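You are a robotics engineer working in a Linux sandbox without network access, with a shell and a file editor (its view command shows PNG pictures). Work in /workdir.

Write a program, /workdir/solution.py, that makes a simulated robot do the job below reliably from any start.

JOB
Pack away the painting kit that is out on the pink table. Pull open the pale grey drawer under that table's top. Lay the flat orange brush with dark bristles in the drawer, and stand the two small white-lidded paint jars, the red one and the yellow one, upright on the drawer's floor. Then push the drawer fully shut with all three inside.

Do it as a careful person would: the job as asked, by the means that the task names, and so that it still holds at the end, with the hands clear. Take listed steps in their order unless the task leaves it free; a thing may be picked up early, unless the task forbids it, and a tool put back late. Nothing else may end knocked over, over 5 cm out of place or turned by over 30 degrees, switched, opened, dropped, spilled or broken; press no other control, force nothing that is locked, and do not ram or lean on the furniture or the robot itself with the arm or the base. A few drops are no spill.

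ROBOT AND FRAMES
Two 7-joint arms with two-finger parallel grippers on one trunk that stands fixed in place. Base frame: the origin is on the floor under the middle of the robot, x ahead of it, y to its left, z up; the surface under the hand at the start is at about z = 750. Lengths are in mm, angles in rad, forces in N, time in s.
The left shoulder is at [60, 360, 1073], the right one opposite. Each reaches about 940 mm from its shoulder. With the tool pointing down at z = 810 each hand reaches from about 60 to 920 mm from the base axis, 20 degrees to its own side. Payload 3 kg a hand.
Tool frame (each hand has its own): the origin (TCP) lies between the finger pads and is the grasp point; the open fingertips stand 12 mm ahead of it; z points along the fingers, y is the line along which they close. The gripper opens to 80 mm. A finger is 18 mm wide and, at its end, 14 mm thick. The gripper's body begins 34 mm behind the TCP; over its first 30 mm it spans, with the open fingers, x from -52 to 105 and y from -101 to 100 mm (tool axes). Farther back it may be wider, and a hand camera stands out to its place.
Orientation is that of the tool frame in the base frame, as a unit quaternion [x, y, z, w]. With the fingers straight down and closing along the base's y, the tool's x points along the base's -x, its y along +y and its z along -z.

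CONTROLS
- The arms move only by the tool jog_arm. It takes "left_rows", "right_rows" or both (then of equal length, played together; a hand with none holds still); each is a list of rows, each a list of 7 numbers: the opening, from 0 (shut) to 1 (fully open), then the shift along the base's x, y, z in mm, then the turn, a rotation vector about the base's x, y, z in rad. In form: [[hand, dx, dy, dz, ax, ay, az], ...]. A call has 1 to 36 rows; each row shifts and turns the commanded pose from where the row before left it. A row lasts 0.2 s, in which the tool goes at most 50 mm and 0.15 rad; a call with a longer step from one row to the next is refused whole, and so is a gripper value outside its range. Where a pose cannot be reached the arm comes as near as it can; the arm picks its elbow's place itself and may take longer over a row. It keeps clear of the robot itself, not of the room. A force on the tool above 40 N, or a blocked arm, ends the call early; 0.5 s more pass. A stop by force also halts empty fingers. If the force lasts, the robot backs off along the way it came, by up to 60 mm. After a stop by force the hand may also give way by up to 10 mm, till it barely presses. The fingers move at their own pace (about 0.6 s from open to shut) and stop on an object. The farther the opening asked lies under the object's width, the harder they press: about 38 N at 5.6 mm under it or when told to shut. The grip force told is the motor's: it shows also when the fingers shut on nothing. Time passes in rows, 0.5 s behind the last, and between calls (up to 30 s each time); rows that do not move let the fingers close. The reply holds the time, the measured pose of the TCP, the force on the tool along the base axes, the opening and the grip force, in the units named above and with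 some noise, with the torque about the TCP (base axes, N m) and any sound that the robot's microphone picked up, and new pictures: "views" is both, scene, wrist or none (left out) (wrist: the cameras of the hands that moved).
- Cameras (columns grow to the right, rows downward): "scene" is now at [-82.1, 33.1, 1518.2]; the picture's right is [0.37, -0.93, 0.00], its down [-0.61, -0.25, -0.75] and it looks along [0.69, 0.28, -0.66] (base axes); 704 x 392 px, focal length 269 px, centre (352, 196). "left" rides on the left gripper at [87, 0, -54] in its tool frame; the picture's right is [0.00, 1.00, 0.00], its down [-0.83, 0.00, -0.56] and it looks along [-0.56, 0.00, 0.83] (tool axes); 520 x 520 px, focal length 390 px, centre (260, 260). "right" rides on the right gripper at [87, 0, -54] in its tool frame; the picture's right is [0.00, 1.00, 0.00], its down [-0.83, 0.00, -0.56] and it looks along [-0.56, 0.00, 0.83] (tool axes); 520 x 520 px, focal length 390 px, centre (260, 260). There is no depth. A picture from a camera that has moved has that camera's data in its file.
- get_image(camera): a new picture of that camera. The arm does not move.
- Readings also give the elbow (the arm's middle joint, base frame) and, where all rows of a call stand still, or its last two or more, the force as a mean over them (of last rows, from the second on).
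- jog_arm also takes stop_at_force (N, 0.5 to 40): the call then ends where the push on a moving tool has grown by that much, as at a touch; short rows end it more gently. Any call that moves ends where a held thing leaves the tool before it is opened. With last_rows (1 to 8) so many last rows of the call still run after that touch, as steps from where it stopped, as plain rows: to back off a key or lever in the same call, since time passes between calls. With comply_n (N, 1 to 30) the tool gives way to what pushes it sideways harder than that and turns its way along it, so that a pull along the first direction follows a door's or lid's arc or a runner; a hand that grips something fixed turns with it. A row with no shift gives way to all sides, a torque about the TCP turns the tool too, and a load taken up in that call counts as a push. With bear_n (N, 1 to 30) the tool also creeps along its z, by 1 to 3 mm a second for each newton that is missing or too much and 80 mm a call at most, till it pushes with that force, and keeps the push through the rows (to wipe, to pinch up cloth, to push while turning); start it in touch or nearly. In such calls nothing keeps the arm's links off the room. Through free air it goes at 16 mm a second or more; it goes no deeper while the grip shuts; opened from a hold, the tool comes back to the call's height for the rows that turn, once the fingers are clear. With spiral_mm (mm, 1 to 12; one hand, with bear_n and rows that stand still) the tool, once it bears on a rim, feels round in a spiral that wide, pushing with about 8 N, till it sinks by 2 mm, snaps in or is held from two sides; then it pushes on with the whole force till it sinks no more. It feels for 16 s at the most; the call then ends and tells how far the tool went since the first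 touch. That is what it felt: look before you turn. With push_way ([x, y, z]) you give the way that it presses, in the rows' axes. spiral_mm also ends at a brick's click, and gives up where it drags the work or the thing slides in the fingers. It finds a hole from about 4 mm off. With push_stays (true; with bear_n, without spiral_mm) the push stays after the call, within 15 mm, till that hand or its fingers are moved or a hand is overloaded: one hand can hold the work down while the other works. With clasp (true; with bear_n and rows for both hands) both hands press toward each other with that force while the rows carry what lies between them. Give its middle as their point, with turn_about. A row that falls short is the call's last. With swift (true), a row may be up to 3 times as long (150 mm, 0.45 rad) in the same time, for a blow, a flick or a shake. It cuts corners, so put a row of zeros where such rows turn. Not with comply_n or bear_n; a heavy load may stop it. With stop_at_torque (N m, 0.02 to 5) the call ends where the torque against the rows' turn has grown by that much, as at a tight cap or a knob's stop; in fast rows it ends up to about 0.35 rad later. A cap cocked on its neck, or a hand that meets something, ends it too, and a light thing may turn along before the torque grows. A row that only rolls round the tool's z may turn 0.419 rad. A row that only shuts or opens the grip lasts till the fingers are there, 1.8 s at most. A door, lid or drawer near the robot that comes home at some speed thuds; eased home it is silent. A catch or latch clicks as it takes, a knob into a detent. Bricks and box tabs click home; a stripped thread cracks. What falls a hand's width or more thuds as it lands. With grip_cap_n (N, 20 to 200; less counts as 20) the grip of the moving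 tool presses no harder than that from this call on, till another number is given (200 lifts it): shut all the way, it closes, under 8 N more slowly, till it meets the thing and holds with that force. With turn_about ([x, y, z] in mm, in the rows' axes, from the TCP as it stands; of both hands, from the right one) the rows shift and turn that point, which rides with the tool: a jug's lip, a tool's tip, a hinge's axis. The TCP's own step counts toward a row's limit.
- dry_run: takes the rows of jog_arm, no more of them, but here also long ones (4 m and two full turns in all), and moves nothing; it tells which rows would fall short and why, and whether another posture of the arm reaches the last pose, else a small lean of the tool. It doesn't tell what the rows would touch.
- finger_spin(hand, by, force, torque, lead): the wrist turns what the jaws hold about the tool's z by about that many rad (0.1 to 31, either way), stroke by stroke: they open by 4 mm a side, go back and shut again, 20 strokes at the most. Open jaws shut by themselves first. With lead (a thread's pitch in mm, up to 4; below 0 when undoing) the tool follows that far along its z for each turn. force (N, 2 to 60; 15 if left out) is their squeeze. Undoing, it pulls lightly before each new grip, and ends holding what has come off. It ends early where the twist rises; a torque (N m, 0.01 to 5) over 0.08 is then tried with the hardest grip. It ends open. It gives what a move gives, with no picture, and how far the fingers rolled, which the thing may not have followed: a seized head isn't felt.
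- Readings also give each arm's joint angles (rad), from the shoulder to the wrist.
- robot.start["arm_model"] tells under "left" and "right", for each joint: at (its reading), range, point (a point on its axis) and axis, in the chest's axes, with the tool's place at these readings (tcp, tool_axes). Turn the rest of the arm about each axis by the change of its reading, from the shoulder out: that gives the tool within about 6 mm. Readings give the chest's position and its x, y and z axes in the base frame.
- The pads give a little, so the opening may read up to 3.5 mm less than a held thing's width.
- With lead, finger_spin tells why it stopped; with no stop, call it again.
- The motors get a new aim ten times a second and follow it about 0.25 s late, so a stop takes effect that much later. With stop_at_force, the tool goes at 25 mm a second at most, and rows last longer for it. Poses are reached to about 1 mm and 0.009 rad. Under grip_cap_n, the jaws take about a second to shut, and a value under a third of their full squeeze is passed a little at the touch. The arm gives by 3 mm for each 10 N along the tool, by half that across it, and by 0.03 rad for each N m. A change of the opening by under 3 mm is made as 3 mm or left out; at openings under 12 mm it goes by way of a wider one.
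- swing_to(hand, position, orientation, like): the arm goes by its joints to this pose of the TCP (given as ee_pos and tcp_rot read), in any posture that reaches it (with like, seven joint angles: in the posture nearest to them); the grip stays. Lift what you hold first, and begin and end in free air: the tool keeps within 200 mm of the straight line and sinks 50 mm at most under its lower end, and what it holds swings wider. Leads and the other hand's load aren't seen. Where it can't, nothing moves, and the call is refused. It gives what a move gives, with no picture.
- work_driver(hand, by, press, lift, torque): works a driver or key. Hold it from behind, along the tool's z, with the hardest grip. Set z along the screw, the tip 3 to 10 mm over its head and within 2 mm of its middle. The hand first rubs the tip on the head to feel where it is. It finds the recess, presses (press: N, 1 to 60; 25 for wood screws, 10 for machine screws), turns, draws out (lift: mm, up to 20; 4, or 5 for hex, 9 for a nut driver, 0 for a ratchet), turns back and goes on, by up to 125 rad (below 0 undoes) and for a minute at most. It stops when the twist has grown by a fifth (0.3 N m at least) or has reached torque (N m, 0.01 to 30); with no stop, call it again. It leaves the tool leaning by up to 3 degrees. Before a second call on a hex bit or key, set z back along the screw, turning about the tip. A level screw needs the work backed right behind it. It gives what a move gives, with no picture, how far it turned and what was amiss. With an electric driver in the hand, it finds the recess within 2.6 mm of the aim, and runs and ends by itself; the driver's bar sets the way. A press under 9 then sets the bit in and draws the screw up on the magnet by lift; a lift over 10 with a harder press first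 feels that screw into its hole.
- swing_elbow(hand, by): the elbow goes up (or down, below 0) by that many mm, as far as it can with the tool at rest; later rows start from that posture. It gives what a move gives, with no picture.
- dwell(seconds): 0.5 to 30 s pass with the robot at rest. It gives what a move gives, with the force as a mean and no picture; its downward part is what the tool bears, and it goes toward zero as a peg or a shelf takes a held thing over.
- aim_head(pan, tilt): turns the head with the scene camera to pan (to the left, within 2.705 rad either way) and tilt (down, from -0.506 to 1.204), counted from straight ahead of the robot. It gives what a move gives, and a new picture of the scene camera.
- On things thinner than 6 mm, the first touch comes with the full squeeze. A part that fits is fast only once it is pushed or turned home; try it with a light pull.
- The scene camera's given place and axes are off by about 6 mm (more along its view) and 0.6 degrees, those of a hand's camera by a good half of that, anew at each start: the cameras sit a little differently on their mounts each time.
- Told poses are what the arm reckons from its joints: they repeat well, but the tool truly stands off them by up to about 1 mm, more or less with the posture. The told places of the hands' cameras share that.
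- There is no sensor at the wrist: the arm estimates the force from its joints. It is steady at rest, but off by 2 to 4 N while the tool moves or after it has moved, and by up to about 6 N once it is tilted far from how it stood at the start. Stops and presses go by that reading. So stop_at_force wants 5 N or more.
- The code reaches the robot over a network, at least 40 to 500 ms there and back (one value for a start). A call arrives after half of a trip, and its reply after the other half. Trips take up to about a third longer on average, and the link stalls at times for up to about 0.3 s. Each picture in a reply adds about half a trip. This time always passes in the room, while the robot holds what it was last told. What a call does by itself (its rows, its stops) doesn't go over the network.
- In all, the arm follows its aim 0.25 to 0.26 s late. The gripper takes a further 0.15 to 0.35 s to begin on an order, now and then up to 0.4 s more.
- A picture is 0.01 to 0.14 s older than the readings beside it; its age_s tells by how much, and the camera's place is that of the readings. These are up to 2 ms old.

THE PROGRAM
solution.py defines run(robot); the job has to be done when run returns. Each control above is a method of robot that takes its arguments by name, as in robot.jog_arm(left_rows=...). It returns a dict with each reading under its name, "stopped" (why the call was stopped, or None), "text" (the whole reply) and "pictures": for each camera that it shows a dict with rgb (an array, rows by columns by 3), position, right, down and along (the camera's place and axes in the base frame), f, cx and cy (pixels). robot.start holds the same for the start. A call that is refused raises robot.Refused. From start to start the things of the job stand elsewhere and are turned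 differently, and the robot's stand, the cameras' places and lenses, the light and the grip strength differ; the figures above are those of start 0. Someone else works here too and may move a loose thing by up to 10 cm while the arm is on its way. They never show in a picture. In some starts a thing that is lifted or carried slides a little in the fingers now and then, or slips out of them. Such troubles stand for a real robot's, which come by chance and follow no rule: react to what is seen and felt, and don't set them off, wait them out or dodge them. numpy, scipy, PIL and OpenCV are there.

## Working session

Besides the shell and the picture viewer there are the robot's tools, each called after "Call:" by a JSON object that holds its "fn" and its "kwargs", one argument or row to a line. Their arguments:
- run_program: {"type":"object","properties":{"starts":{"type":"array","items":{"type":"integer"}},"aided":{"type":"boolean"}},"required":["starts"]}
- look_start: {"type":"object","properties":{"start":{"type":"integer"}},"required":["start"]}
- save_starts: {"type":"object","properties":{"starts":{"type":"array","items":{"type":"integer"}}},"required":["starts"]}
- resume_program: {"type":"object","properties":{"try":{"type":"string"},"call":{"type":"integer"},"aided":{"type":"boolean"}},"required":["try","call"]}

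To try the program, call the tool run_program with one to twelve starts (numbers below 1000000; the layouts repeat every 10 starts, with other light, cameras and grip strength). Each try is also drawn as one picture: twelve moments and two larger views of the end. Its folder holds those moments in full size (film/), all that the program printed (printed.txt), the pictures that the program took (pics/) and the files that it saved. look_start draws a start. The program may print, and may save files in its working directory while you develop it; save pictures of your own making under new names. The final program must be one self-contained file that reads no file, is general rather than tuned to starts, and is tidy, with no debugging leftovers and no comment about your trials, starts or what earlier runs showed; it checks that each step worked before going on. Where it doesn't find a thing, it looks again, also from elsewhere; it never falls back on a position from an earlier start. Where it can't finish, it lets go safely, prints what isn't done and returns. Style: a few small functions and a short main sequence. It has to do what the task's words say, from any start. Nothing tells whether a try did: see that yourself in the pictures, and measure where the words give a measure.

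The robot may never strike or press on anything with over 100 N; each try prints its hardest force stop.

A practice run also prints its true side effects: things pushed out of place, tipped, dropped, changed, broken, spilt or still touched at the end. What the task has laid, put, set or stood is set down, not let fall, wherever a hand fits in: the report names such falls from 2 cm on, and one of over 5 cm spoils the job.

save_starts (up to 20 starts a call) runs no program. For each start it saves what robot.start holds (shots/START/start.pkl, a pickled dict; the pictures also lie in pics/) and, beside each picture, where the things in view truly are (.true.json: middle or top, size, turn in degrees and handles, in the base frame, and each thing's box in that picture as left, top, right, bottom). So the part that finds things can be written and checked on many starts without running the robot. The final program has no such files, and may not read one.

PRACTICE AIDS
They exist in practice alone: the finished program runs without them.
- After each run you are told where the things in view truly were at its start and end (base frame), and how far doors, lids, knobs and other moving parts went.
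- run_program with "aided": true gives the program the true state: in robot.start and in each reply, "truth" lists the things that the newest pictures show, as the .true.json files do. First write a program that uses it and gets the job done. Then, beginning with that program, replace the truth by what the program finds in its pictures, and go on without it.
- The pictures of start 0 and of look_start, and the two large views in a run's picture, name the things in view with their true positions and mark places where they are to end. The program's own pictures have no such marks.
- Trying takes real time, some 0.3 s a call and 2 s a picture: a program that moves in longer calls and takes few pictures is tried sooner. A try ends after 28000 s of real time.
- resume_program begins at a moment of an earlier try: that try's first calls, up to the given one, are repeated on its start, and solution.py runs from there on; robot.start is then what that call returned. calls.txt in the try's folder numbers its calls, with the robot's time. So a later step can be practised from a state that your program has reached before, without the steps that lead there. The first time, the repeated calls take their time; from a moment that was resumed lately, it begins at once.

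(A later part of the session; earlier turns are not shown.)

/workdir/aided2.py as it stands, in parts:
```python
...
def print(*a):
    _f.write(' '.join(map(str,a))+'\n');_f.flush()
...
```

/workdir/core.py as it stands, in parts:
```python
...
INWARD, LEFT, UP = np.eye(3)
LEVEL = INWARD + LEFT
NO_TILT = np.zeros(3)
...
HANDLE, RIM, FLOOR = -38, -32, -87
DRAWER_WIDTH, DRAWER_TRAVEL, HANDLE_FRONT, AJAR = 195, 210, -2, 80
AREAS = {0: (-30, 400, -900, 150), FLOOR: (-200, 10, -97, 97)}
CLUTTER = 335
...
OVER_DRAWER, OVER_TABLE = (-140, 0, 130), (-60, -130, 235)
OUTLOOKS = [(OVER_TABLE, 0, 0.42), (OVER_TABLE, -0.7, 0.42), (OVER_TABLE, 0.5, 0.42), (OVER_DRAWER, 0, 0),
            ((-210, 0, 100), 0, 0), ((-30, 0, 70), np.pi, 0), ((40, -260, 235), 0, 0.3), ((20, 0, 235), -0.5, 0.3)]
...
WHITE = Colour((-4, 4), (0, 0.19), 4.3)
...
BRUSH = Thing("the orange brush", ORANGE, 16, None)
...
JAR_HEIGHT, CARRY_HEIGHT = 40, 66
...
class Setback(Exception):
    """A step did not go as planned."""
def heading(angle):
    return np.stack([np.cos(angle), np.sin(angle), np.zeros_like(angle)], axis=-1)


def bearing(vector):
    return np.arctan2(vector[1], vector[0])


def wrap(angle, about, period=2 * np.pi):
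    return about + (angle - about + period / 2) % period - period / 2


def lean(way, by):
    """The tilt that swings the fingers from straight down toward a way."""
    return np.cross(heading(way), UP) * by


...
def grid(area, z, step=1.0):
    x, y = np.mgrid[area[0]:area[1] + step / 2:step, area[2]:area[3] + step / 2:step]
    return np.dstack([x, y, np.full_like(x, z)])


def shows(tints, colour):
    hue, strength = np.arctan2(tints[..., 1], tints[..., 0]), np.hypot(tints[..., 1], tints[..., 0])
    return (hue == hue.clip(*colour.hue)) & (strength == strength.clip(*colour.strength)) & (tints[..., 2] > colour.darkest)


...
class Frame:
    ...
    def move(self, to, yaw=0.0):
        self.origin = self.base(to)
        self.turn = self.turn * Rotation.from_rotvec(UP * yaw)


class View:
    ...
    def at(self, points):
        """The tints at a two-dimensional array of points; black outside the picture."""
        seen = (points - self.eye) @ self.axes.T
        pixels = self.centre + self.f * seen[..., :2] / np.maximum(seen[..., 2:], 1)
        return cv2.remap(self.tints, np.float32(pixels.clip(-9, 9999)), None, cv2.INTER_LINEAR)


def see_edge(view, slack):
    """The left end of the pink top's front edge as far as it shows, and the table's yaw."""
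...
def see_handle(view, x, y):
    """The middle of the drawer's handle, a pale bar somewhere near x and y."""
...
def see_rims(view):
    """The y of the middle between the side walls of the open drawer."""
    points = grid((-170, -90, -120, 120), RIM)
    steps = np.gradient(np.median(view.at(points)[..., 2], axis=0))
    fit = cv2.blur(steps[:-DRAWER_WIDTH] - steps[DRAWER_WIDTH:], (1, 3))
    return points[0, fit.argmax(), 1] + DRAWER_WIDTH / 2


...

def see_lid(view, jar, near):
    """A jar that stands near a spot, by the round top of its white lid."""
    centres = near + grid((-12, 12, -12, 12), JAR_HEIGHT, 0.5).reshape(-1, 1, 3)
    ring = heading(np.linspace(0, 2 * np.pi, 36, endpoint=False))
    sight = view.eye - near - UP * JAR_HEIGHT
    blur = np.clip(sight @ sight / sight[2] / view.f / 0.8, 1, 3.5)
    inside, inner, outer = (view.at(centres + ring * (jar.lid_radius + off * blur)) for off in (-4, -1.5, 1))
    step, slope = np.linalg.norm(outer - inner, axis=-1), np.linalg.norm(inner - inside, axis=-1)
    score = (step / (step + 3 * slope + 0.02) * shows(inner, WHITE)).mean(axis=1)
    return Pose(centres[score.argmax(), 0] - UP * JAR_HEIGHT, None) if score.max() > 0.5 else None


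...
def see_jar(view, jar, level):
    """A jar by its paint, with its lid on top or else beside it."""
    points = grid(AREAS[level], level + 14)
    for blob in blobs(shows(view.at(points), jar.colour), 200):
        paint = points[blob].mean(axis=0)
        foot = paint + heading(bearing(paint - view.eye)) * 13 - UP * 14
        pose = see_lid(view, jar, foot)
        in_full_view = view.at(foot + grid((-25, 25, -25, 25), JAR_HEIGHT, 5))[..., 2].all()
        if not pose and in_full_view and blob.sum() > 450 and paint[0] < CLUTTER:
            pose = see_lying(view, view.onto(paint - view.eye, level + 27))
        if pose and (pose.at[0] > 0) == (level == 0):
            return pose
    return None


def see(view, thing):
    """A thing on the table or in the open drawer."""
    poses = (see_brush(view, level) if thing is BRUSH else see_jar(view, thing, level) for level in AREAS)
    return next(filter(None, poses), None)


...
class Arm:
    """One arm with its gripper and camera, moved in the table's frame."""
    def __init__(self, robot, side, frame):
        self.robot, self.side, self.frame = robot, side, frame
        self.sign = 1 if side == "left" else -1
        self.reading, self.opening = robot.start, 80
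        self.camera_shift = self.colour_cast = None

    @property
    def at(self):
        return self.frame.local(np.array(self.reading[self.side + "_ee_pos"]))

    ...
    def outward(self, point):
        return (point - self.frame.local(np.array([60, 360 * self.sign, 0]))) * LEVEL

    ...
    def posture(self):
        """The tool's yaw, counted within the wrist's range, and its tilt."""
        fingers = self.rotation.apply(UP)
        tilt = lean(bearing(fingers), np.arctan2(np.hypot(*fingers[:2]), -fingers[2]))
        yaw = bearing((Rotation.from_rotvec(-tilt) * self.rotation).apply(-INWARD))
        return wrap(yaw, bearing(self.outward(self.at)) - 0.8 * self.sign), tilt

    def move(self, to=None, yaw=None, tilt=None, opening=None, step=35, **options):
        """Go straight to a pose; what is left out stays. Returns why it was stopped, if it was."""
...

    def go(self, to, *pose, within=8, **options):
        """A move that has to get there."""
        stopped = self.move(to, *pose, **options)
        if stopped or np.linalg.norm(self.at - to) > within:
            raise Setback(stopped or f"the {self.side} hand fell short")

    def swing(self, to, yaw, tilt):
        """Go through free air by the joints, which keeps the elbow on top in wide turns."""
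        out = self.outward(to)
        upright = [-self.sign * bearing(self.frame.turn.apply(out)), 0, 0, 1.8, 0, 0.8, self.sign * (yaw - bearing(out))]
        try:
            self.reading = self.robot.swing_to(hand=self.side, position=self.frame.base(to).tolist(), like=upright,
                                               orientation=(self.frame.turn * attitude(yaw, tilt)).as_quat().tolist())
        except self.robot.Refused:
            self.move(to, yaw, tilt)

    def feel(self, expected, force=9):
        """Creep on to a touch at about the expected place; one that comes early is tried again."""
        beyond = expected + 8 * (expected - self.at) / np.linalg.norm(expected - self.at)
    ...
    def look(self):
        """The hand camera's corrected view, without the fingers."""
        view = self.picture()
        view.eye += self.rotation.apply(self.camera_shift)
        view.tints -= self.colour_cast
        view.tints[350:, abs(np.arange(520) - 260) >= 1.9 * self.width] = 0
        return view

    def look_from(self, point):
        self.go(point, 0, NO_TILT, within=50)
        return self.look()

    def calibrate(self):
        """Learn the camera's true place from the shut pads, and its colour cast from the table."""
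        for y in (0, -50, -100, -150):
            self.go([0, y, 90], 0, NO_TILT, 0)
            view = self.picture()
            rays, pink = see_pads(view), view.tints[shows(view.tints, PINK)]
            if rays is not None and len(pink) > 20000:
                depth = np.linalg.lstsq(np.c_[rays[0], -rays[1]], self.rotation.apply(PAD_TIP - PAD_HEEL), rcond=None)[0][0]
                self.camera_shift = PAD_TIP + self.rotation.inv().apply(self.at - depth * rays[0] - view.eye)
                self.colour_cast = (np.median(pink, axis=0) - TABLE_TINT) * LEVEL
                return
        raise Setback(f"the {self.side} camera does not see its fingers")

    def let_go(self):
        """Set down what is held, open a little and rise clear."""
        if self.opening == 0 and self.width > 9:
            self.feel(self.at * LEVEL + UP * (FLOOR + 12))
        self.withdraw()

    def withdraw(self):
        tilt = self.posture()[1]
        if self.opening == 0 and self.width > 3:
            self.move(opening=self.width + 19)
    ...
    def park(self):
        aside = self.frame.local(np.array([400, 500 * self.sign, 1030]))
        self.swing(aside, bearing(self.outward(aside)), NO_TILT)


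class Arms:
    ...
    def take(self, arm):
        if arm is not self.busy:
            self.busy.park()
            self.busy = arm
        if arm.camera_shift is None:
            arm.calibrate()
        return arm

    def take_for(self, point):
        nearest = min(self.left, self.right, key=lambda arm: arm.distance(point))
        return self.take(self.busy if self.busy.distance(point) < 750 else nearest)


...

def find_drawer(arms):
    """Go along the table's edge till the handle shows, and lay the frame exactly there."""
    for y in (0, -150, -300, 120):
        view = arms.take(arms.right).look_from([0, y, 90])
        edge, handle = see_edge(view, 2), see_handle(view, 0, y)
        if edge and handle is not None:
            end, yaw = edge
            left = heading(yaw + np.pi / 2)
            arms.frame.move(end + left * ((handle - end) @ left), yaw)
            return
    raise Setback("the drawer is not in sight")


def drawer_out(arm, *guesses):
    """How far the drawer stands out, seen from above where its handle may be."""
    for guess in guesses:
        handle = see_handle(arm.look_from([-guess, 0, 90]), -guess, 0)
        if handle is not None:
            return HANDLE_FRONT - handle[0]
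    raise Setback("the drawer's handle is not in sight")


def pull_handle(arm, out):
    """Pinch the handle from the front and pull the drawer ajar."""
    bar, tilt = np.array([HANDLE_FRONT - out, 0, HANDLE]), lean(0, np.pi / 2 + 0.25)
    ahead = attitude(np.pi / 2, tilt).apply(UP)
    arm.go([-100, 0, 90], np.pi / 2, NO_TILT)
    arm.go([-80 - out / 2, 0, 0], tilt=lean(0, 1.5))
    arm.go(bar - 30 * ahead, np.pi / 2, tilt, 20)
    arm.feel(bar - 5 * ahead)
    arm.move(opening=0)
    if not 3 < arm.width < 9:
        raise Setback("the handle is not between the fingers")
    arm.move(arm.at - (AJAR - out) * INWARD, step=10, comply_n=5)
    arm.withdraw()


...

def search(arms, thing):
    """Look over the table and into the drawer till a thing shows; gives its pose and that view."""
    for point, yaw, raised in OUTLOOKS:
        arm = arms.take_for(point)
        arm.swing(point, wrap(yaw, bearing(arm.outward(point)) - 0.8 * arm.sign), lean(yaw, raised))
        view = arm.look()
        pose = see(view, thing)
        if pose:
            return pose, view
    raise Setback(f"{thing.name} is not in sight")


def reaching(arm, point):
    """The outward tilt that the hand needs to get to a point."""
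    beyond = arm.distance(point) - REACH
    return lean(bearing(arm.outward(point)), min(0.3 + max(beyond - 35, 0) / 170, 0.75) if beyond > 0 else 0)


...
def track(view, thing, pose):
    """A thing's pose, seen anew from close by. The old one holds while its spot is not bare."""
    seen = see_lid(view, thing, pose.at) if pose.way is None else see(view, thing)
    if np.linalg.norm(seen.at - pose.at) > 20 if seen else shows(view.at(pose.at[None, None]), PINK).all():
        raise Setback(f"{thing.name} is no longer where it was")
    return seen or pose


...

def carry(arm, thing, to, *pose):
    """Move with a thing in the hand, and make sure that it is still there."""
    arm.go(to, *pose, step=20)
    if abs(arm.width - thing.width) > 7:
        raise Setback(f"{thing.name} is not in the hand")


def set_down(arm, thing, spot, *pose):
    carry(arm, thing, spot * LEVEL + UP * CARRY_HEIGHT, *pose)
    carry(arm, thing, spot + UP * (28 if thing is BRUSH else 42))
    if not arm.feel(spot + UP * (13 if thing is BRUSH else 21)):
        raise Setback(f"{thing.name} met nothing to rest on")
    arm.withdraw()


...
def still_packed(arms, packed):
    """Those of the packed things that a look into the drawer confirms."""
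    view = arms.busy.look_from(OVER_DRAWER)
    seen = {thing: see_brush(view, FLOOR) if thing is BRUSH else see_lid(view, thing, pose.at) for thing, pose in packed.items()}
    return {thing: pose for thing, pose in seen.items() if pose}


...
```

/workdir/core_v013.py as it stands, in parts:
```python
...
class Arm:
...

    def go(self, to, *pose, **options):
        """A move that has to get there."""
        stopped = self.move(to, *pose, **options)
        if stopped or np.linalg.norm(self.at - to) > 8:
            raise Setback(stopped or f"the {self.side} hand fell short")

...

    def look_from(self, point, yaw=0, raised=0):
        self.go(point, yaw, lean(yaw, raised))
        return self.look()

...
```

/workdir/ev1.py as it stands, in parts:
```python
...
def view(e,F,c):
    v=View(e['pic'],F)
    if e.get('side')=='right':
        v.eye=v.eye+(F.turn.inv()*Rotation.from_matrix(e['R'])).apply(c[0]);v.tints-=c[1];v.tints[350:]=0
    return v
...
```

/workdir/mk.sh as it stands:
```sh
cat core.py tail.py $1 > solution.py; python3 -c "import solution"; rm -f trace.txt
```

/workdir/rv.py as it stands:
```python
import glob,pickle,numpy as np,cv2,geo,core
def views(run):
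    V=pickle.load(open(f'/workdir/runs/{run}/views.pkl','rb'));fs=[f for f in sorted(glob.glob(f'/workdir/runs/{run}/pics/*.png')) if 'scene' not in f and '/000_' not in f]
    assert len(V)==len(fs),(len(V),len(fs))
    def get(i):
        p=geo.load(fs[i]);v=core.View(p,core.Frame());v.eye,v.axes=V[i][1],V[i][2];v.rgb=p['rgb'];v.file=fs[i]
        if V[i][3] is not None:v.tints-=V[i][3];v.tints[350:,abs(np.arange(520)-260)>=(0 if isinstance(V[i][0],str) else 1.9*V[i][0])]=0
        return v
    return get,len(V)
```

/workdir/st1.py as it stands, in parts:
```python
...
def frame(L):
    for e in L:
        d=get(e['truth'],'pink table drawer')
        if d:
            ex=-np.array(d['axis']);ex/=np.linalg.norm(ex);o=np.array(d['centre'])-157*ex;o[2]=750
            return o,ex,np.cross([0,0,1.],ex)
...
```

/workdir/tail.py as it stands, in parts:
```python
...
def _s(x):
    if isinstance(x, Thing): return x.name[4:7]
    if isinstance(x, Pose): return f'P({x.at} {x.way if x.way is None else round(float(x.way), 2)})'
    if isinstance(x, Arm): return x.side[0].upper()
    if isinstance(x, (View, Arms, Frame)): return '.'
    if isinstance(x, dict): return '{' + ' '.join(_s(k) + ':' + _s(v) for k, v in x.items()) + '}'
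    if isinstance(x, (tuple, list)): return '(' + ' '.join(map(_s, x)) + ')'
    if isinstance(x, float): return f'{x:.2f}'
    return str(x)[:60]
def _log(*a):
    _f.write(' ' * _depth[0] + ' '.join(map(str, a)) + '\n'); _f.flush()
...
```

View /workdir/runs/014_start32/film.png

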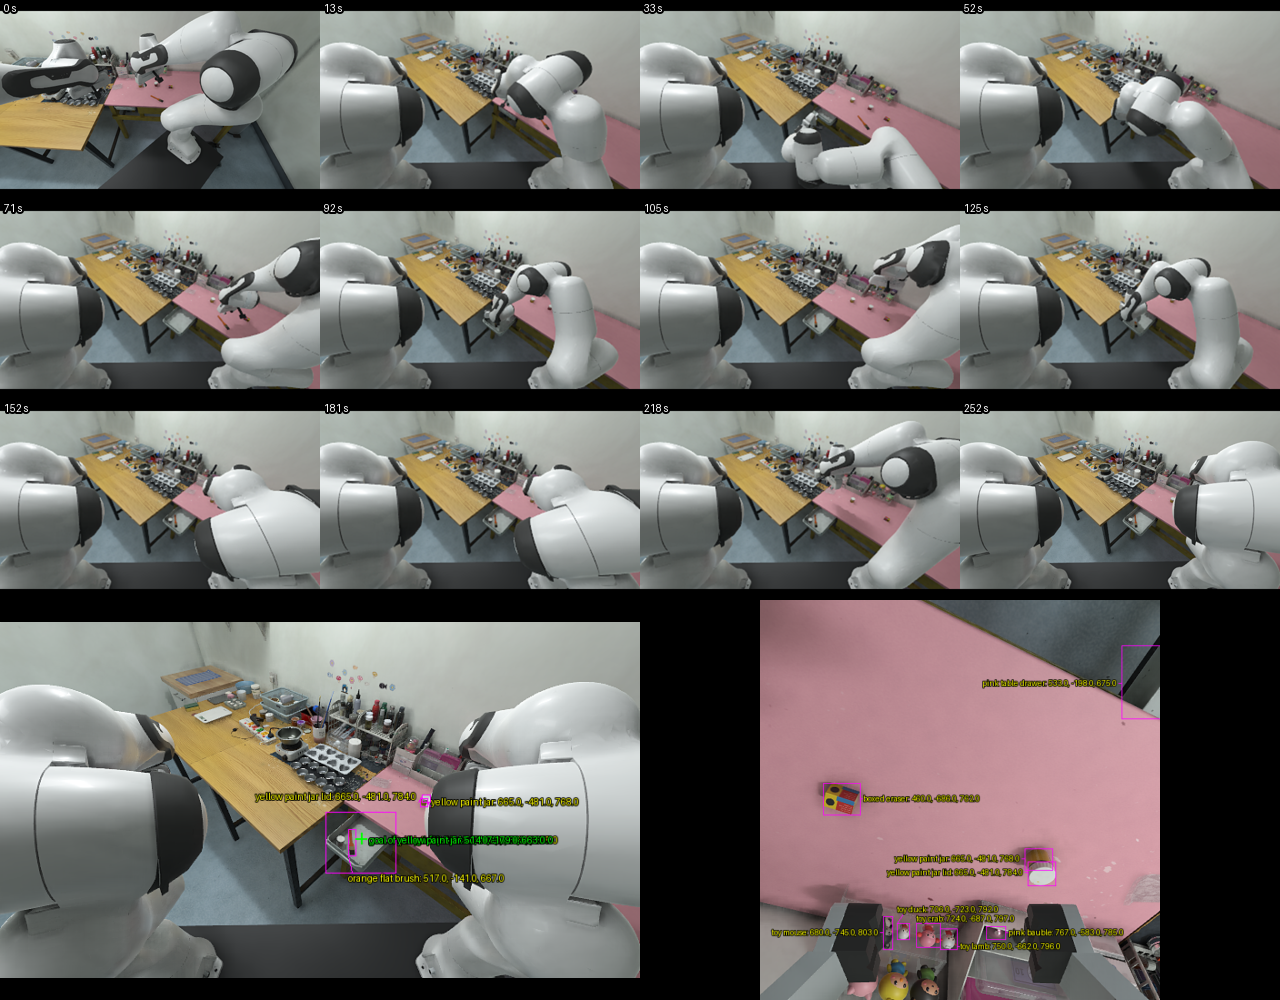

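```bash
cd /workdir && grep -h see_rims runs/01[234]*/trace.txt | tr '\n' ' '; grep -E 'see_handle|see_edge' runs/014_start32/trace.txt; python3 - <<'E'
import rv,core,numpy as np,cv2
get,n=rv.views('014_start32')
ims=[]
for i in (5,16,17,18):
    ims.append(cv2.resize(get(i).rgb,(400,400)))
cv2.imwrite('v/m.png',np.hstack(ims)[...,::-1])
np.set_printoptions(precision=2,suppress=True,linewidth=200)
for run in ('014_start32','014_start33'):
    get,n=rv.views(run);v=get(5)
    P=core.grid((-170,-90,-140,140),core.RIM);print(np.median(v.at(P)[...,2],axis=0)[::3])
E
```

```text
 =see_rims (.) -4.50  =see_rims (.) -4.50  =see_rims (.) -7.50  =see_rims (.) -6.50  =see_rims (.) -5.50  =see_rims (.) -5.50  =see_rims (.) -3.50  =see_rims (.) -10.50  =see_rims (.) -5.50  =see_rims (.) -6.50  =see_rims (.) -6.50  =see_rims (.) -6.50  =see_rims (.) -4.50  =see_rims (.) -6.50  =see_rims (.) -3.50  =see_rims (.) -2.50  =see_edge (. 6) ([ 664.1 -105.9   -0. ] -0.76)
 =see_edge (. 2) ([ 26.9 131.   -0. ] -0.03)
 =see_handle (. 0 0) [ 22.5  48.4 -35. ]
  =see_handle (. 0 0) [ -4.3 -28.5 -35. ]
  =see_handle (. -80 0) [-77.3 -29.4 -35. ]
  =see_handle (. -210 0) [-212.4  -31.   -35. ]
[4.15 4.18 4.18 4.47 4.76 4.73 4.7  4.72 4.71 4.69 4.66 4.63 4.58 4.66 4.73 4.77 4.81 4.85 4.87 4.9  4.93 4.96 4.99 5.03 5.05 5.07 5.08 5.09 5.1  5.1  5.11 5.11 5.11 5.1  5.09 5.09 5.09 5.09 5.11
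 5.11 5.11 5.12 5.12 5.11 5.12 5.12 5.12 5.11 5.1  5.1  5.11 5.1  5.08 5.05 5.01 4.92 4.8  4.68 4.42 4.24 4.1  3.92 4.17 4.4  4.49 4.59 5.   4.04 4.05 4.04 4.06 4.05 4.04 4.02 4.03 4.02 4.03 4.01
 4.02 4.02 4.04 4.03 4.03 4.04 4.03 4.04 4.05 4.07 4.06 4.05 4.07 4.07 4.06 4.01]
[4.35 4.35 4.36 4.38 4.38 4.38 4.37 4.37 4.37 4.38 4.39 4.38 4.38 4.37 4.37 4.48 4.97 4.95 5.   4.98 4.94 4.96 4.93 5.01 5.04 5.08 5.12 5.15 5.16 5.17 5.19 5.2  5.23 5.25 5.26 5.27 5.27 5.27 5.27
 5.26 5.26 5.26 5.26 5.25 5.25 5.25 5.24 5.25 5.26 5.27 5.27 5.27 5.27 5.27 5.28 5.28 5.27 5.26 5.26 5.27 5.28 5.27 5.25 5.21 5.17 5.06 4.96 4.81 4.57 4.4  4.24 4.1  4.24 4.42 4.52 4.57 4.6  4.65
 5.22 4.29 4.34 4.33 4.33 4.33 4.32 4.31 4.31 4.33 4.32 4.32 4.34 4.37 4.36 4.35]
```

View /workdir/v/m.png

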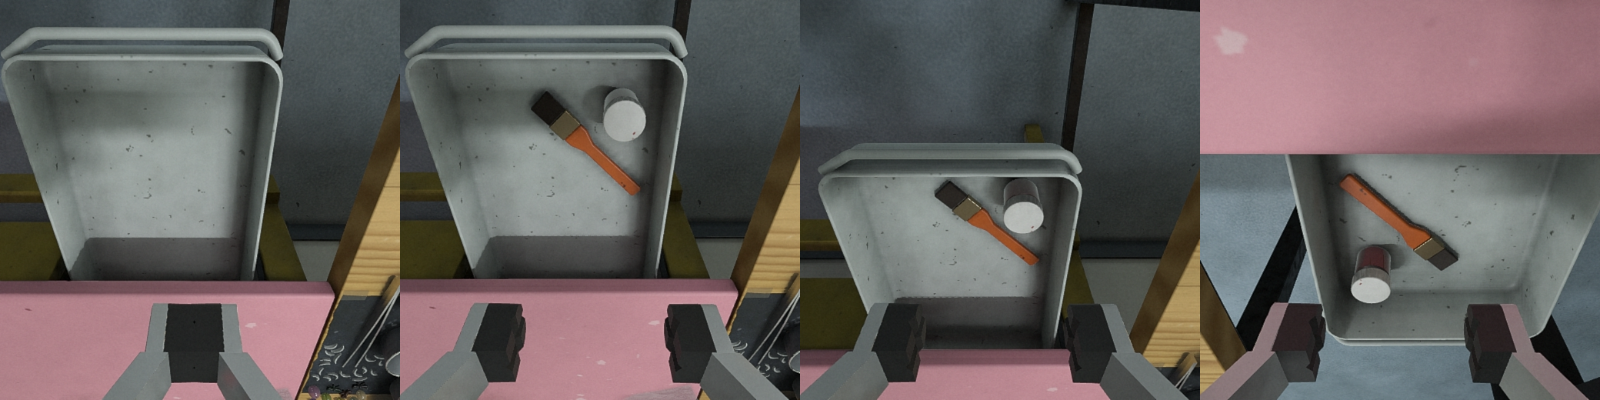

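```bash
cd /workdir
python3 - <<'E'
import rv,core,numpy as np,cv2
from core import *
ims=[]
for run,i in (('014_start32',1),('014_start32',2),('013_start26',1)):
    get,n=rv.views(run);v=get(i)
    P=grid((-50,50,-200,200),HANDLE+3);t=v.at(P)
    seen=(P-v.eye)@v.axes.T;px=np.float32(v.centre+v.f*seen[...,:2]/np.maximum(seen[...,2:],1))
    im=cv2.remap(v.rgb,px,None,cv2.INTER_LINEAR)
    light=cv2.blur(t[...,2],(5,3));ridge=light-np.maximum(np.roll(light,7,axis=0),np.roll(light,-7,axis=0))
    r=np.uint8(ridge.clip(0,.4)/.4*255);w=np.uint8(shows(t,WHITE)*255)
    ims.append(np.vstack([im,np.dstack([r]*3),np.dstack([w]*3)]))
cv2.imwrite('v/m.png',cv2.resize(np.hstack(ims)[...,::-1],None,fx=1.3,fy=1.3))
E
```

```text
(no output)
```

View /workdir/v/m.png

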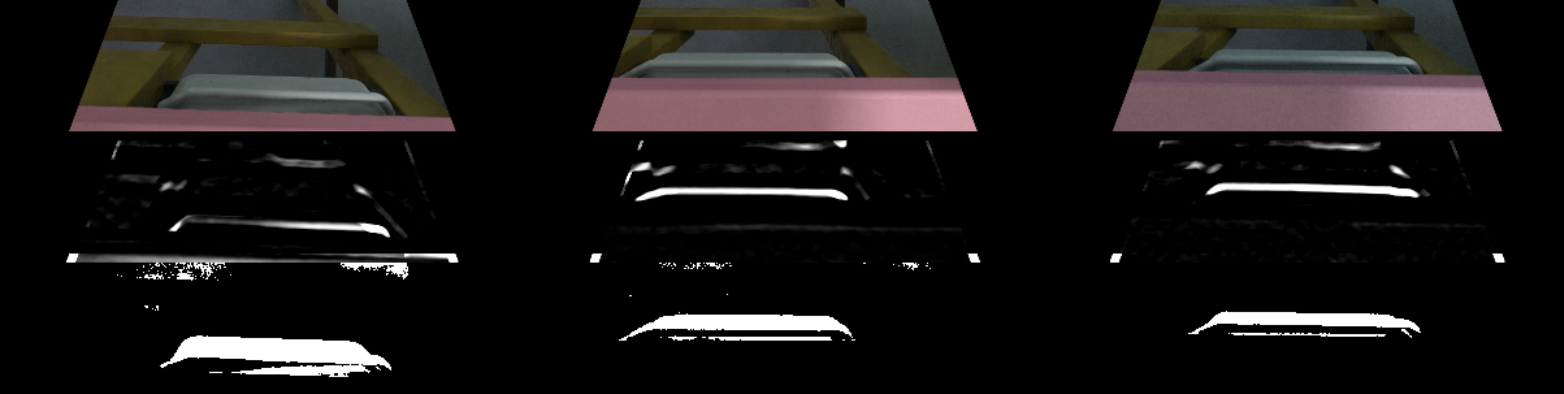

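```bash
cd /workdir && cat > sl.py <<'E'
import sys,glob,re,numpy as np
for d in sorted(glob.glob('runs/'+sys.argv[1]+'*')):
    L=open(d+'/trace.txt').read().split('\n');out=[];prev=None;what=None;g=None;floor=0
    for l in L:
        m=re.search(r'>pick_up \(\w (\w+) P\(\[([^\]]*)\]',l)
        if m:what=m[1];f0=float(m[2].split()[2])
        m=re.search(r'>set_down \(\w \w+ \[([^\]]*)\]',l)
        if m:floor=float(m[1].split()[2])
        m=re.search(r't=[\d.]+ \w at=\[([^\]]*)\].* w=([\d.]+)',l)
        if m and what:
            z=float(m[1].split()[2]);w=float(m[2])
            if prev is not None and w<prev-8 and g is None: g=(z-f0,w)
            elif g and w>prev+8: out.append(f'{what}{z-floor-g[0]:+.1f}/{prev-g[1]:+.1f}');g=None;what=None
            elif g and w<5: out.append(what+' LOST');g=None;what=None
        if m:prev=float(m[2])
    print(d[5:],*out)
E
python3 sl.py '01[234]'
```

```text
012_start0 ora LOST ora+1.1/+0.0 red-0.2/+0.0 red+0.9/+0.0 yel+0.4/-0.3 yel+2.8/-0.1
012_start2 ora+0.8/+0.0 red+1.1/+0.0 yel+0.8/+0.0
013_start21 ora+0.9/+0.0
013_start23 ora+1.0/+0.0 red-0.2/-0.2 red-0.2/-0.2 red+1.0/-0.2 yel+3.5/-0.2
013_start24 ora LOST ora+1.1/+0.0 red-0.3/+0.0 red+0.8/+0.0 yel-0.2/+0.0 yel+0.7/+0.0
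013_start25
013_start26 ora+1.1/-0.2 red+1.0/-0.3 yel+1.1/+0.0
013_start27 ora LOST ora+0.9/+0.0 red-0.3/+0.0 red+1.0/+0.0 yel+0.0/+0.0 yel+1.2/+0.0
013_start28
013_start29 ora+0.6/+0.0 red+1.0/-0.2 yel+0.1/+0.0 yel+0.8/+0.0
014_start21 ora+0.8/+0.0 red+3.0/-0.1 red+0.8/+0.0 yel-0.1/+0.0 yel+2.9/-0.9
014_start25 ora+0.9/+0.0 red+0.1/+0.0 red+0.6/+0.0 yel-0.1/+0.0 yel+1.0/-0.2
014_start28 ora+1.0/+0.0 red+0.0/+0.0 red+0.9/+0.0 yel-0.1/-0.3 yel+0.8/+0.0
014_start30 ora+1.1/+0.0 red-0.1/+0.0 red+0.5/+0.0 yel-0.2/+0.0 yel+0.3/+0.0
014_start32 ora+5.8/+0.0 red+44.1/-0.2
014_start33 ora+1.2/+0.0 red+0.1/+0.0 red+1.6/-0.6 yel+1.1/+0.0
```

```bash
cd /workdir && cat > ev5.py <<'E'
import rv,core,numpy as np,glob,re,time
from core import *
np.set_printoptions(precision=2,suppress=True,linewidth=200)
def scores(view,r,near,span,step):
    centres = near + grid((-span, span, -span, span), JAR_HEIGHT, step).reshape(-1, 1, 3)
    ring = heading(np.linspace(0, 2 * np.pi, 36, endpoint=False))
    sight = view.eye - near - UP * JAR_HEIGHT
    blur = np.clip(sight @ sight / sight[2] / view.f / 0.8, 1, 3.5)
    inside, inner, outer = (view.at(centres + ring * (r + off * blur)) for off in (-4, -1.5, 1))
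    step, slope = np.linalg.norm(outer - inner, axis=-1), np.linalg.norm(inner - inside, axis=-1)
    return centres[:,0],(step / (step + 3 * slope + 0.02) * shows(inner, WHITE)).mean(axis=1)
for d in sorted(glob.glob('runs/01[234]*')):
    T=open(d+'/trace.txt').read()
    m=re.findall(r'pic (\d+)\n.*see_lid.*\n.*see_lid.*\n=still_packed.*\}\) .*red:P\(\[([^\]]*)\].*yel:P\(\[([^\]]*)\]',T)
    if not m: continue
    i,r,y=m[-1];r=np.array(r.split(),float);y=np.array(y.split(),float)
    v=rv.views(d[5:])[0](int(i));o=[]
    t0=time.time()
    for R in(16.8,18.8):
        c,s=scores(v,R,np.array([-100,0,FLOOR]),78,1.0)
        nr,ny=(np.linalg.norm((c-p)[:,:2],axis=1)<8 for p in(r,y))
        o+=[s[nr].max(),s[ny].max(),s[~nr&~ny].max()]
    print(d[5:],np.array(o),round(time.time()-t0,2))
E
python3 ev5.py
```

```text
012_start0 [0.66 0.58 0.38 0.47 0.78 0.38] 0.39
012_start2 [0.75 0.52 0.39 0.43 0.77 0.37] 0.36
013_start23 [0.78 0.56 0.38 0.41 0.78 0.36] 0.38
013_start24 [0.79 0.56 0.37 0.41 0.71 0.36] 0.33
013_start26 [0.76 0.54 0.4  0.42 0.72 0.39] 0.4
013_start27 [0.75 0.54 0.41 0.42 0.76 0.37] 0.36
013_start29 [0.78 0.53 0.38 0.41 0.75 0.36] 0.36
014_start21 [0.73 0.57 0.39 0.45 0.86 0.39] 0.36
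014_start25 [0.76 0.55 0.37 0.42 0.75 0.39] 0.39
014_start28 [0.8  0.55 0.38 0.41 0.81 0.37] 0.4
014_start30 [0.78 0.56 0.39 0.42 0.77 0.38] 0.34
014_start33 [0.76 0.54 0.41 0.41 0.75 0.36] 0.33
```

```bash
cd /workdir && sed -e 's/return centres\[:,0\],(step \/ (step + 3 \* slope + 0.02) \* shows(inner, WHITE)).mean(axis=1)/e=step \/ (step + 3 * slope + 0.02) * shows(inner, WHITE);return centres[:,0],np.minimum(e[:,:18],e[:,18:]).mean(axis=1)/' ev5.py > ev5b.py && python3 ev5b.py; grep -h 'see_lid' runs/014*/trace.txt | wc -l;  grep -h 'see_lid' runs/014*/trace.txt | grep -c 'None$'; grep 'see_lid' runs/014*/trace.txt | grep 'None$' | grep -v start32
```

```text
012_start0 [0.47 0.45 0.27 0.23 0.67 0.27] 0.41
012_start2 [0.62 0.34 0.27 0.26 0.73 0.28] 0.34
013_start23 [0.69 0.33 0.27 0.27 0.73 0.27] 0.32
013_start24 [0.69 0.45 0.28 0.28 0.63 0.27] 0.3
013_start26 [0.68 0.39 0.31 0.26 0.68 0.29] 0.31
013_start27 [0.65 0.4  0.27 0.26 0.69 0.27] 0.31
013_start29 [0.64 0.29 0.27 0.23 0.65 0.28] 0.36
014_start21 [0.57 0.4  0.28 0.26 0.81 0.27] 0.35
014_start25 [0.66 0.38 0.28 0.23 0.69 0.27] 0.34
014_start28 [0.71 0.32 0.28 0.24 0.74 0.27] 0.34
014_start30 [0.66 0.38 0.26 0.27 0.68 0.29] 0.35
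014_start33 [0.65 0.35 0.34 0.29 0.69 0.28] 0.35
108
33
runs/014_start21/trace.txt:   =see_lid (. yel [ -13.5 -209.1    0. ]) None
runs/014_start21/trace.txt:   =see_lid (. yel [ -13.3 -213.9    0. ]) None
runs/014_start25/trace.txt:   =see_lid (. yel [ -14.4 -210.2    0. ]) None
runs/014_start25/trace.txt:   =see_lid (. yel [ -15.1 -207.3    0. ]) None
runs/014_start28/trace.txt:   =see_lid (. yel [ -14.2 -208.9    0. ]) None
runs/014_start28/trace.txt:   =see_lid (. yel [ -13.6 -205.7    0. ]) None
runs/014_start30/trace.txt:   =see_lid (. yel [ -14.4 -209.3    0. ]) None
runs/014_start30/trace.txt:   =see_lid (. yel [ -14.7 -206.5    0. ]) None
runs/014_start33/trace.txt:   =see_lid (. yel [ -13.  -208.3    0. ]) None
```

```bash
cd /workdir && grep -n -B3 -A3 'pic 18' runs/013_start29/trace.txt | cut -c1-140; python3 - <<'E'
import rv,core,numpy as np,cv2
ims=[]
for run,i in (('013_start29',18),('014_start21',6),('014_start32',13)):
    ims.append(rv.views(run)[0](i).rgb)
cv2.imwrite('v/m.png',np.hstack(ims)[...,::-1])
E
```

```text
162- t=204.3 r at=[-41.8  -1.   89.8] err=[-0.6 -0.4 -0.2] F=[2.4, 0.3, 1.1] w=0.0 q=[1.46, 0.7, -0.7, 2.09, -0.43, 0.12, 1.38] ez=1275  
163- t=206.3 r at=[-41.4  -1.3  89.2] err= F=[0.3, -0.4, 1.0] w=0.0 q=[0.79, 0.6, -0.03, 1.83, 0.03, 0.7, 0.73] ez=1286  
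164-  t=207.7 r at=[ 0.2  0.1 90.6] err=[0.2 0.1 0.6] F=[-0.1, 0.2, 0.1] w=0.0 q=[0.75, 0.69, -0.04, 1.68, 0.04, 0.78, 0.7] ez=1265  
165:  pic 18
166-  =see_handle (. 0 0) [ -3.1   5.  -35. ]
167- =drawer_out (R 0 80 150) 1.13
168-t=213.5 r at=[-172.7 -583.3  280.2] err=[0.8 1.9 0.2] F=[1.0, 0.3, 0.2] w=0.0 q=[0.11, -0.58, -0.49, 2.68, -0.31, 1.0, 0.16] ez=1378  
```

View /workdir/v/m.png

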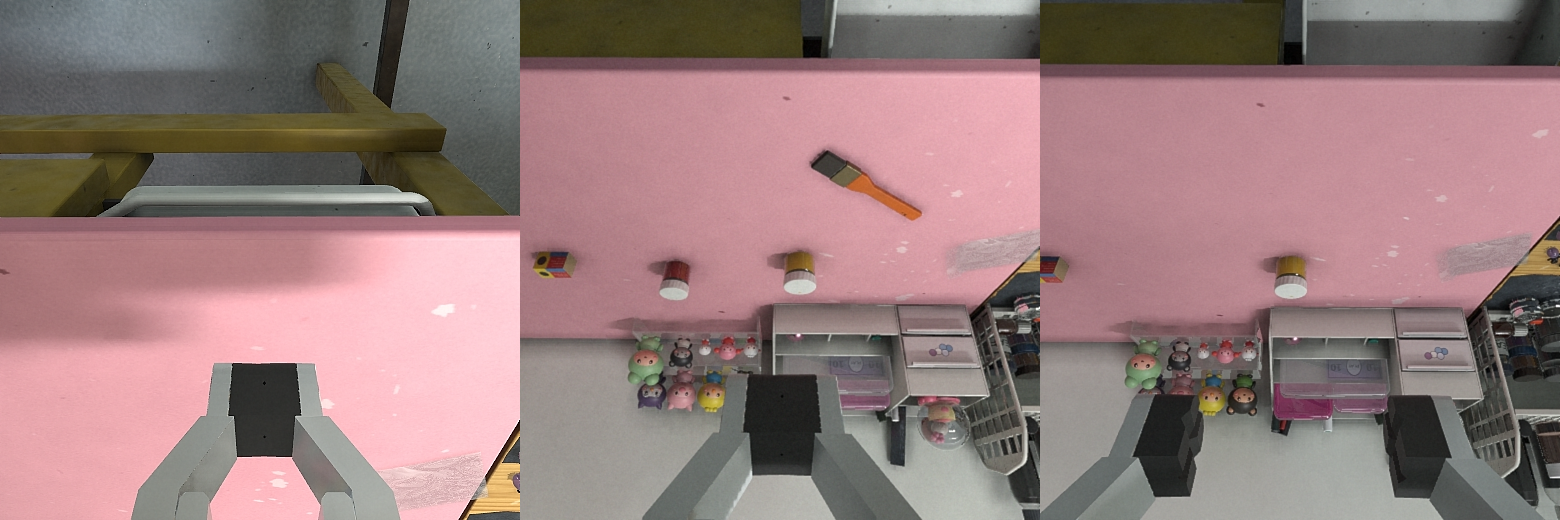

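```bash
cd /workdir && cp core.py core_v014.py && python3 - <<'E'
s=open('core.py').read()
def rep(a,b,n=1):
    global s
    assert s.count(a)==n,(s.count(a),a)
    s=s.replace(a,b)
rep("AREAS = {0: (-30, 400,","AREAS = {0: (0, 400,")
rep("grid((-170, -90, -120, 120), RIM)","grid((-170, -90, -135, 135), RIM)")
rep('''def see_lid(view, jar, near):
    """A jar that stands near a spot, by the round top of its white lid."""
    centres = near + grid((-12, 12, -12, 12), JAR_HEIGHT, 0.5).reshape(-1, 1, 3)
    ring = heading(np.linspace(0, 2 * np.pi, 36, endpoint=False))
    sight = view.eye - near - UP * JAR_HEIGHT
''','''def see_lid(view, jar, spots):
    """A jar that stands on one of many spots, by the round top of its white lid."""
    centres = spots.reshape(-1, 1, 3) + UP * JAR_HEIGHT
    ring = heading(np.linspace(0, 2 * np.pi, 36, endpoint=False))
    sight = view.eye - centres.mean(axis=(0, 1))
''')
rep("see_lid(view, jar, foot)","see_lid(view, jar, around(foot))")
rep("see_lid(view, thing, pose.at)","see_lid(view, thing, around(pose.at))",2)
rep("view.at(foot + grid((-25, 25, -25, 25), JAR_HEIGHT, 5))[..., 2].all()","view.at(around(foot + UP * JAR_HEIGHT, 20))[..., 2].all()")
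rep('''def shows(''','''def around(point, by=12):
    return point + grid((-by, by, -by, by), 0, 0.5)


def shows(''')
rep('''        self.camera_shift = self.colour_cast = None
''','''        self.camera_shift = self.colour_cast = self.taken_from = None
''')
rep('''        self.go(point, 0, NO_TILT, within=50)
        return self.look()
''','''        self.swing(point, wrap(yaw, bearing(self.outward(point)) - 0.8 * self.sign), lean(yaw, raised))
        return self.look()
''')
rep("def look_from(self, point):","def look_from(self, point, yaw=0, raised=0):")
rep('''        arm.swing(point, wrap(yaw, bearing(arm.outward(point)) - 0.8 * arm.sign), lean(yaw, raised))
        view = arm.look()
''','''        view = arm.look_from(point, yaw, raised)
''')
rep("def go(self, to, *pose, within=8, **options):","def go(self, to, *pose, **options):")
rep("> within:","> 8:")
rep('''        except self.robot.Refused:
            self.move(to, yaw, tilt)
''','''        except self.robot.Refused:
            self.move(to, yaw, tilt)
        if self.reading["stopped"]:
            raise Setback(self.reading["stopped"])
''')
rep('''            self.go([0, y, 90], 0, NO_TILT, 0)
''','''            self.swing([0, y, 90], 0, NO_TILT)
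            self.move(opening=0)
''')
rep('''        """Set down what is held, open a little and rise clear."""
        if self.opening == 0 and self.width > 9:
            self.feel(self.at * LEVEL + UP * (FLOOR + 12))
        self.withdraw()

    def withdraw(self):
        tilt = self.posture()[1]
''','''        """Put what is held back where it came from, and rise clear."""
        if self.taken_from and self.width > 9:
            grip, yaw, tilt = self.taken_from
            self.move(self.at * LEVEL + UP * CARRY_HEIGHT)
            self.move(grip * LEVEL + UP * CARRY_HEIGHT, yaw, tilt, step=20)
            self.feel(grip)
        self.withdraw()

    def withdraw(self):
        """Open a little and rise clear."""
        self.taken_from, tilt = None, self.posture()[1]
''')
rep('''        self.swing(aside, bearing(self.outward(aside)), NO_TILT)
''','''        self.move(aside, bearing(self.outward(aside)), NO_TILT)
''')
a=s.index('def find_drawer(');b=s.index('def drawer_out(')
s=s[:a]+'''def centre_on_handle(arms, y):
    """Look down on the table's edge; if the handle shows, lay the frame there."""
    view = arms.take(arms.right).look_from([0, y, 90])
    edge, handle = see_edge(view, 2), see_handle(view, 0, y)
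    if edge is None or handle is None:
        return False
    end, yaw = edge
    left = heading(yaw + np.pi / 2)
    arms.frame.move(end + left * ((handle - end) @ left), yaw)
    return True


def find_drawer(arms):
    """Go along the table's edge till the handle shows, then look again from right above it."""
    if not (any(centre_on_handle(arms, y) for y in (0, -150, -300, 120)) and centre_on_handle(arms, 0)):
        raise Setback("the drawer is not in sight")


'''+s[b:]
a=s.index('def search(');b=s.index('def reaching(')
s=s[:a]+'''def clear_of(packed, spots, by):
    """Those of the spots that are so far from the packed jars."""
    spots = spots.reshape(-1, 3)
    for pose in packed.values():
        if pose.way is None:
            spots = spots[np.linalg.norm(spots - pose.at, axis=1) > by]
    return spots


def search(arms, thing, packed):
    """Look over the table and into the drawer till a thing shows; gives its pose and that view.

    A jar that stands in the drawer hides its paint, so there a lid too many counts as the jar.
    """
    for point, yaw, raised in OUTLOOKS:
        view = arms.take_for(point).look_from(point, yaw, raised)
        pose = see(view, thing)
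        if not pose and thing is not BRUSH and point == OVER_DRAWER:
            pose = see_lid(view, thing, clear_of(packed, grid((-180, -10, -78, 78), FLOOR), 28))
        if pose:
            return pose, view
    raise Setback(f"{thing.name} is not in sight")


'''+s[b:]
rep("search(arms, thing)\n","search(arms, thing, packed)\n")
rep('''    arm.move(opening=0)
    carry(arm, thing, arm.at * LEVEL''','''    arm.move(opening=0)
    arm.taken_from = arm.at, yaw, tilt
    carry(arm, thing, arm.at * LEVEL''')
rep('''def carry(arm, thing, to, *pose):''','''def carry(arm, thing, to, *pose, **options):''')
rep('''    arm.go(to, *pose, step=20)
''','''    arm.go(to, *pose, step=20, **options)
''')
rep('''(28 if thing is BRUSH else 42))''','''(28 if thing is BRUSH else 42), stop_at_force=12)''')
open('core.py','w').write(s)
t=open('tail.py').read()
t=t.replace("    return str(x)[:60]","    if isinstance(x, np.ndarray) and x.ndim > 1: return '~' + str(x.reshape(-1, 3).mean(0))\n    return str(x)[:60]")
open('tail.py','w').write(t)
E
cat > inj.py <<'E'


# ---- dev fault injection: chosen by the table's place and the brush's place ----
_go = Arm.go
_held = [None]; _count = {}
_pu = pick_up
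def pick_up(arm, thing, *a):
    _count[thing.name] = _count.get(thing.name, 0) + 1
    _held[0] = None; _pu(arm, thing, *a); _held[0] = thing
def _drop(arm):
    _log('INJECT drop'); _held[0] = None
    arm.move(opening=arm.width + 25); arm.move(arm.at + UP * 30); arm.move(opening=0); arm.move(arm.at - UP * 30)
_fired = set()
def _g(s, to, *a, **k):
    th = _held[0]
    for n, (name, cond, prep) in enumerate(FAULTS):
        if th and n not in _fired and name in th.name and cond(s, np.array(to, float)):
            _fired.add(n); prep(s); _drop(s)
    return _go(s, to, *a, **k)
Arm.go = _g
E
cat > f1.py <<'E'
FAULTS = [('red', lambda s, to: to[0] == 35, lambda s: s.move(s.at * LEVEL + UP * 45, tilt=lean(s.posture()[0], -0.8))),
          ('yellow', lambda s, to: to[2] < -30, lambda s: s.move(s.at * LEVEL + UP * -5))]
E
cat inj.py f1.py > x.py; sh mk.sh x.py
```

```text
(no output)
```

Call:
{"fn": "run_program", "kwargs": {
  "starts": [32,37]
}}

```text
start 32: the program ran to its end; ended at 178 s after 99 calls; force stops 0; side effects: jar h tipped; picture: runs/015_start32/film.png
truly, at the start (base frame, mm): pink table drawer middle [682.0, -346.0, 675.0], slid to 0.0 (shut 0.0, open 210.0); orange flat brush middle [439.0, -494.0, 753.0], turned -165.0 degrees; red paint jar middle [573.0, -601.0, 768.0], turned -135.0 degrees; yellow paint jar middle [665.0, -481.0, 768.0], turned -135.0 degrees; red paint jar lid middle [573.0, -601.0, 784.0], turned -135.0 degrees; yellow paint jar lid middle [665.0, -481.0, 784.0], turned -135.0 degrees; boxed eraser middle [460.0, -686.0, 762.0], turned -135.0 degrees; candle tin middle [740.0, -50.0, 763.0], turned -135.0 degrees; steel tweezers middle [750.0, -124.0, 754.0], turned -44.0 degrees;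 tweezers leaf middle [746.0, -109.0, 755.0], turned to -0.0 degrees (shut 6.0, open 0.0); curled wax shaving middle [768.0, -164.0, 751.0], turned -87.0 degrees; candle tin middle [796.0, -105.0, 763.0], turned -135.0 degrees; curled wax shaving middle [782.0, -176.0, 751.0], turned -47.0 degrees; candle tin middle [793.0, -15.0, 763.0], turned -135.0 degrees
truly, at the end (base frame, mm): pink table drawer middle [533.0, -198.0, 675.0], slid to 210.0 (shut 0.0, open 210.0); orange flat brush middle [491.0, -168.0, 667.0], turned 180.0 degrees; floor of the pink table drawer top [514.0, -179.0, 663.0], turned -135.0 degrees; red paint jar middle [601.0, -580.0, 767.0], turned 110.0 degrees; yellow paint jar middle [665.0, -481.0, 768.0], turned -135.0 degrees; boxed eraser middle [460.0, -686.0, 762.0], turned -135.0 degrees; red paint jar lid middle [617.0, -577.0, 768.0], turned 110.0 degrees; yellow paint jar lid middle [665.0, -481.0, 784.0], turned -135.0 degrees; toy frog middle [640.0, -777.0, 814.0], turned -149.0 degrees; toy mouse middle [680.0, -745.0, 803.0], turned -149.0 degrees; toy crab middle [724.0, -687.0, 797.0], turned -143.0 degrees; toy duck middle [706.0, -723.0, 792.0], turned -143.0 degrees; pink bauble middle [767.0, -583.0, 785.0], turned -135.0 degrees
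truly, parts that move: pink table drawer slides from 0 (shut) to 210 (open) mm: 0 at the start, 0 to 210 on the way, 210 at the end; tweezers leaf turns from 6 (shut) to 0 (open) degrees: -0 at the start, -0 to -0 on the way, -0 at the end; clear craft case lid turns from 0 (shut) to 170 (open) degrees: -0 at the start, -0 to -0 on the way, -0 at the end; bright pink case lid turns from 0 (shut) to 170 (open) degrees: 0 at the start, 0 to 0 on the way, 0 at the end; pale pink case lid turns from 0 (shut) to 170 (open) degrees: 0 at the start, 0 to 0 on the way, 0 at the end
Setback: the red jar is not in the hand
Setback: the red jar is no longer where it was
Setback: the red jar is no longer where it was
Setback: the red jar is no longer where it was
Setback: the red jar is no longer where it was
Setback: the red jar is no longer where it was
Not done: fill drawer, shut drawer

start 37: the program ran to its end; ended at 245 s after 160 calls; force stops 0; side effects: jar h tipped; picture: runs/015_start37/film.png
truly, at the start (base frame, mm): pink table drawer middle [727.0, 137.0, 675.0], slid to 0.0 (shut 0.0, open 210.0); orange flat brush middle [698.0, -50.0, 753.0], turned -27.0 degrees; red paint jar middle [830.0, -120.0, 768.0], turned -90.0 degrees; yellow paint jar middle [810.0, 30.0, 768.0], turned -90.0 degrees; candle tin middle [559.0, 388.0, 763.0], turned -90.0 degrees; steel tweezers middle [618.0, 342.0, 754.0], turned 1.0 degrees; tweezers leaf middle [605.0, 350.0, 755.0], turned to -0.0 degrees (shut 6.0, open 0.0); candle tin middle [572.0, 450.0, 763.0], turned -90.0 degrees; candle tin middle [637.0, 389.0, 763.0], turned -90.0 degrees; curled wax shaving middle [653.0, 317.0, 751.0], turned -67.0 degrees; curled wax shaving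 middle [659.0, 326.0, 751.0], turned -42.0 degrees; candle tin middle [639.0, 450.0, 763.0], turned -90.0 degrees; curled wax shaving middle [666.0, 317.0, 751.0], turned 55.0 degrees; candle tin middle [555.0, 511.0, 763.0], turned -90.0 degrees; curled wax shaving middle [677.0, 329.0, 751.0], turned -2.0 degrees; curled wax shaving middle [678.0, 365.0, 751.0], turned 53.0 degrees
truly, at the end (base frame, mm): pink table drawer middle [517.0, 137.0, 675.0], slid to 210.0 (shut 0.0, open 210.0); orange flat brush middle [480.0, 140.0, 667.0], turned 45.0 degrees; floor of the pink table drawer top [490.0, 137.0, 663.0], turned -90.0 degrees; red paint jar middle [740.0, -150.0, 767.0], turned -172.0 degrees; yellow paint jar middle [810.0, 30.0, 768.0], turned -90.0 degrees; candle tin middle [555.0, 511.0, 763.0], turned -90.0 degrees; candle tin middle [559.0, 572.0, 763.0], turned -90.0 degrees; candle tin middle [572.0, 450.0, 763.0], turned -90.0 degrees; candle tin middle [559.0, 388.0, 763.0], turned -90.0 degrees; candle tin middle [575.0, 638.0, 763.0], turned -90.0 degrees; candle tin middle [643.0, 511.0, 763.0], turned -90.0 degrees; candle tin middle [639.0, 450.0, 763.0], turned -90.0 degrees; candle tin middle [640.0, 572.0, 763.0], turned -90.0 degrees; tweezers leaf middle [605.0, 350.0, 755.0], turned to -0.0 degrees (shut 6.0, open 0.0); candle tin middle [637.0, 389.0, 763.0], turned -90.0 degrees; steel tweezers middle [618.0, 342.0, 754.0], turned 1.0 degrees
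truly, parts that move: pink table drawer slides from 0 (shut) to 210 (open) mm: 0 at the start, 0 to 210 on the way, 210 at the end; tweezers leaf turns from 6 (shut) to 0 (open) degrees: -0 at the start, -0 to -0 on the way, -0 at the end; clear craft case lid turns from 0 (shut) to 170 (open) degrees: -0 at the start, -0 to -0 on the way, -0 at the end
Setback: the red jar is not in the hand
Setback: the red jar is no longer where it was
Setback: the red jar is no longer where it was
Setback: stopped in row 3 (right hand): the held thing left the tool; the commanded pose is now the measured one
Setback: the red jar is no longer where it was
Setback: the red jar is no longer where it was
Not done: fill drawer, shut drawer
```

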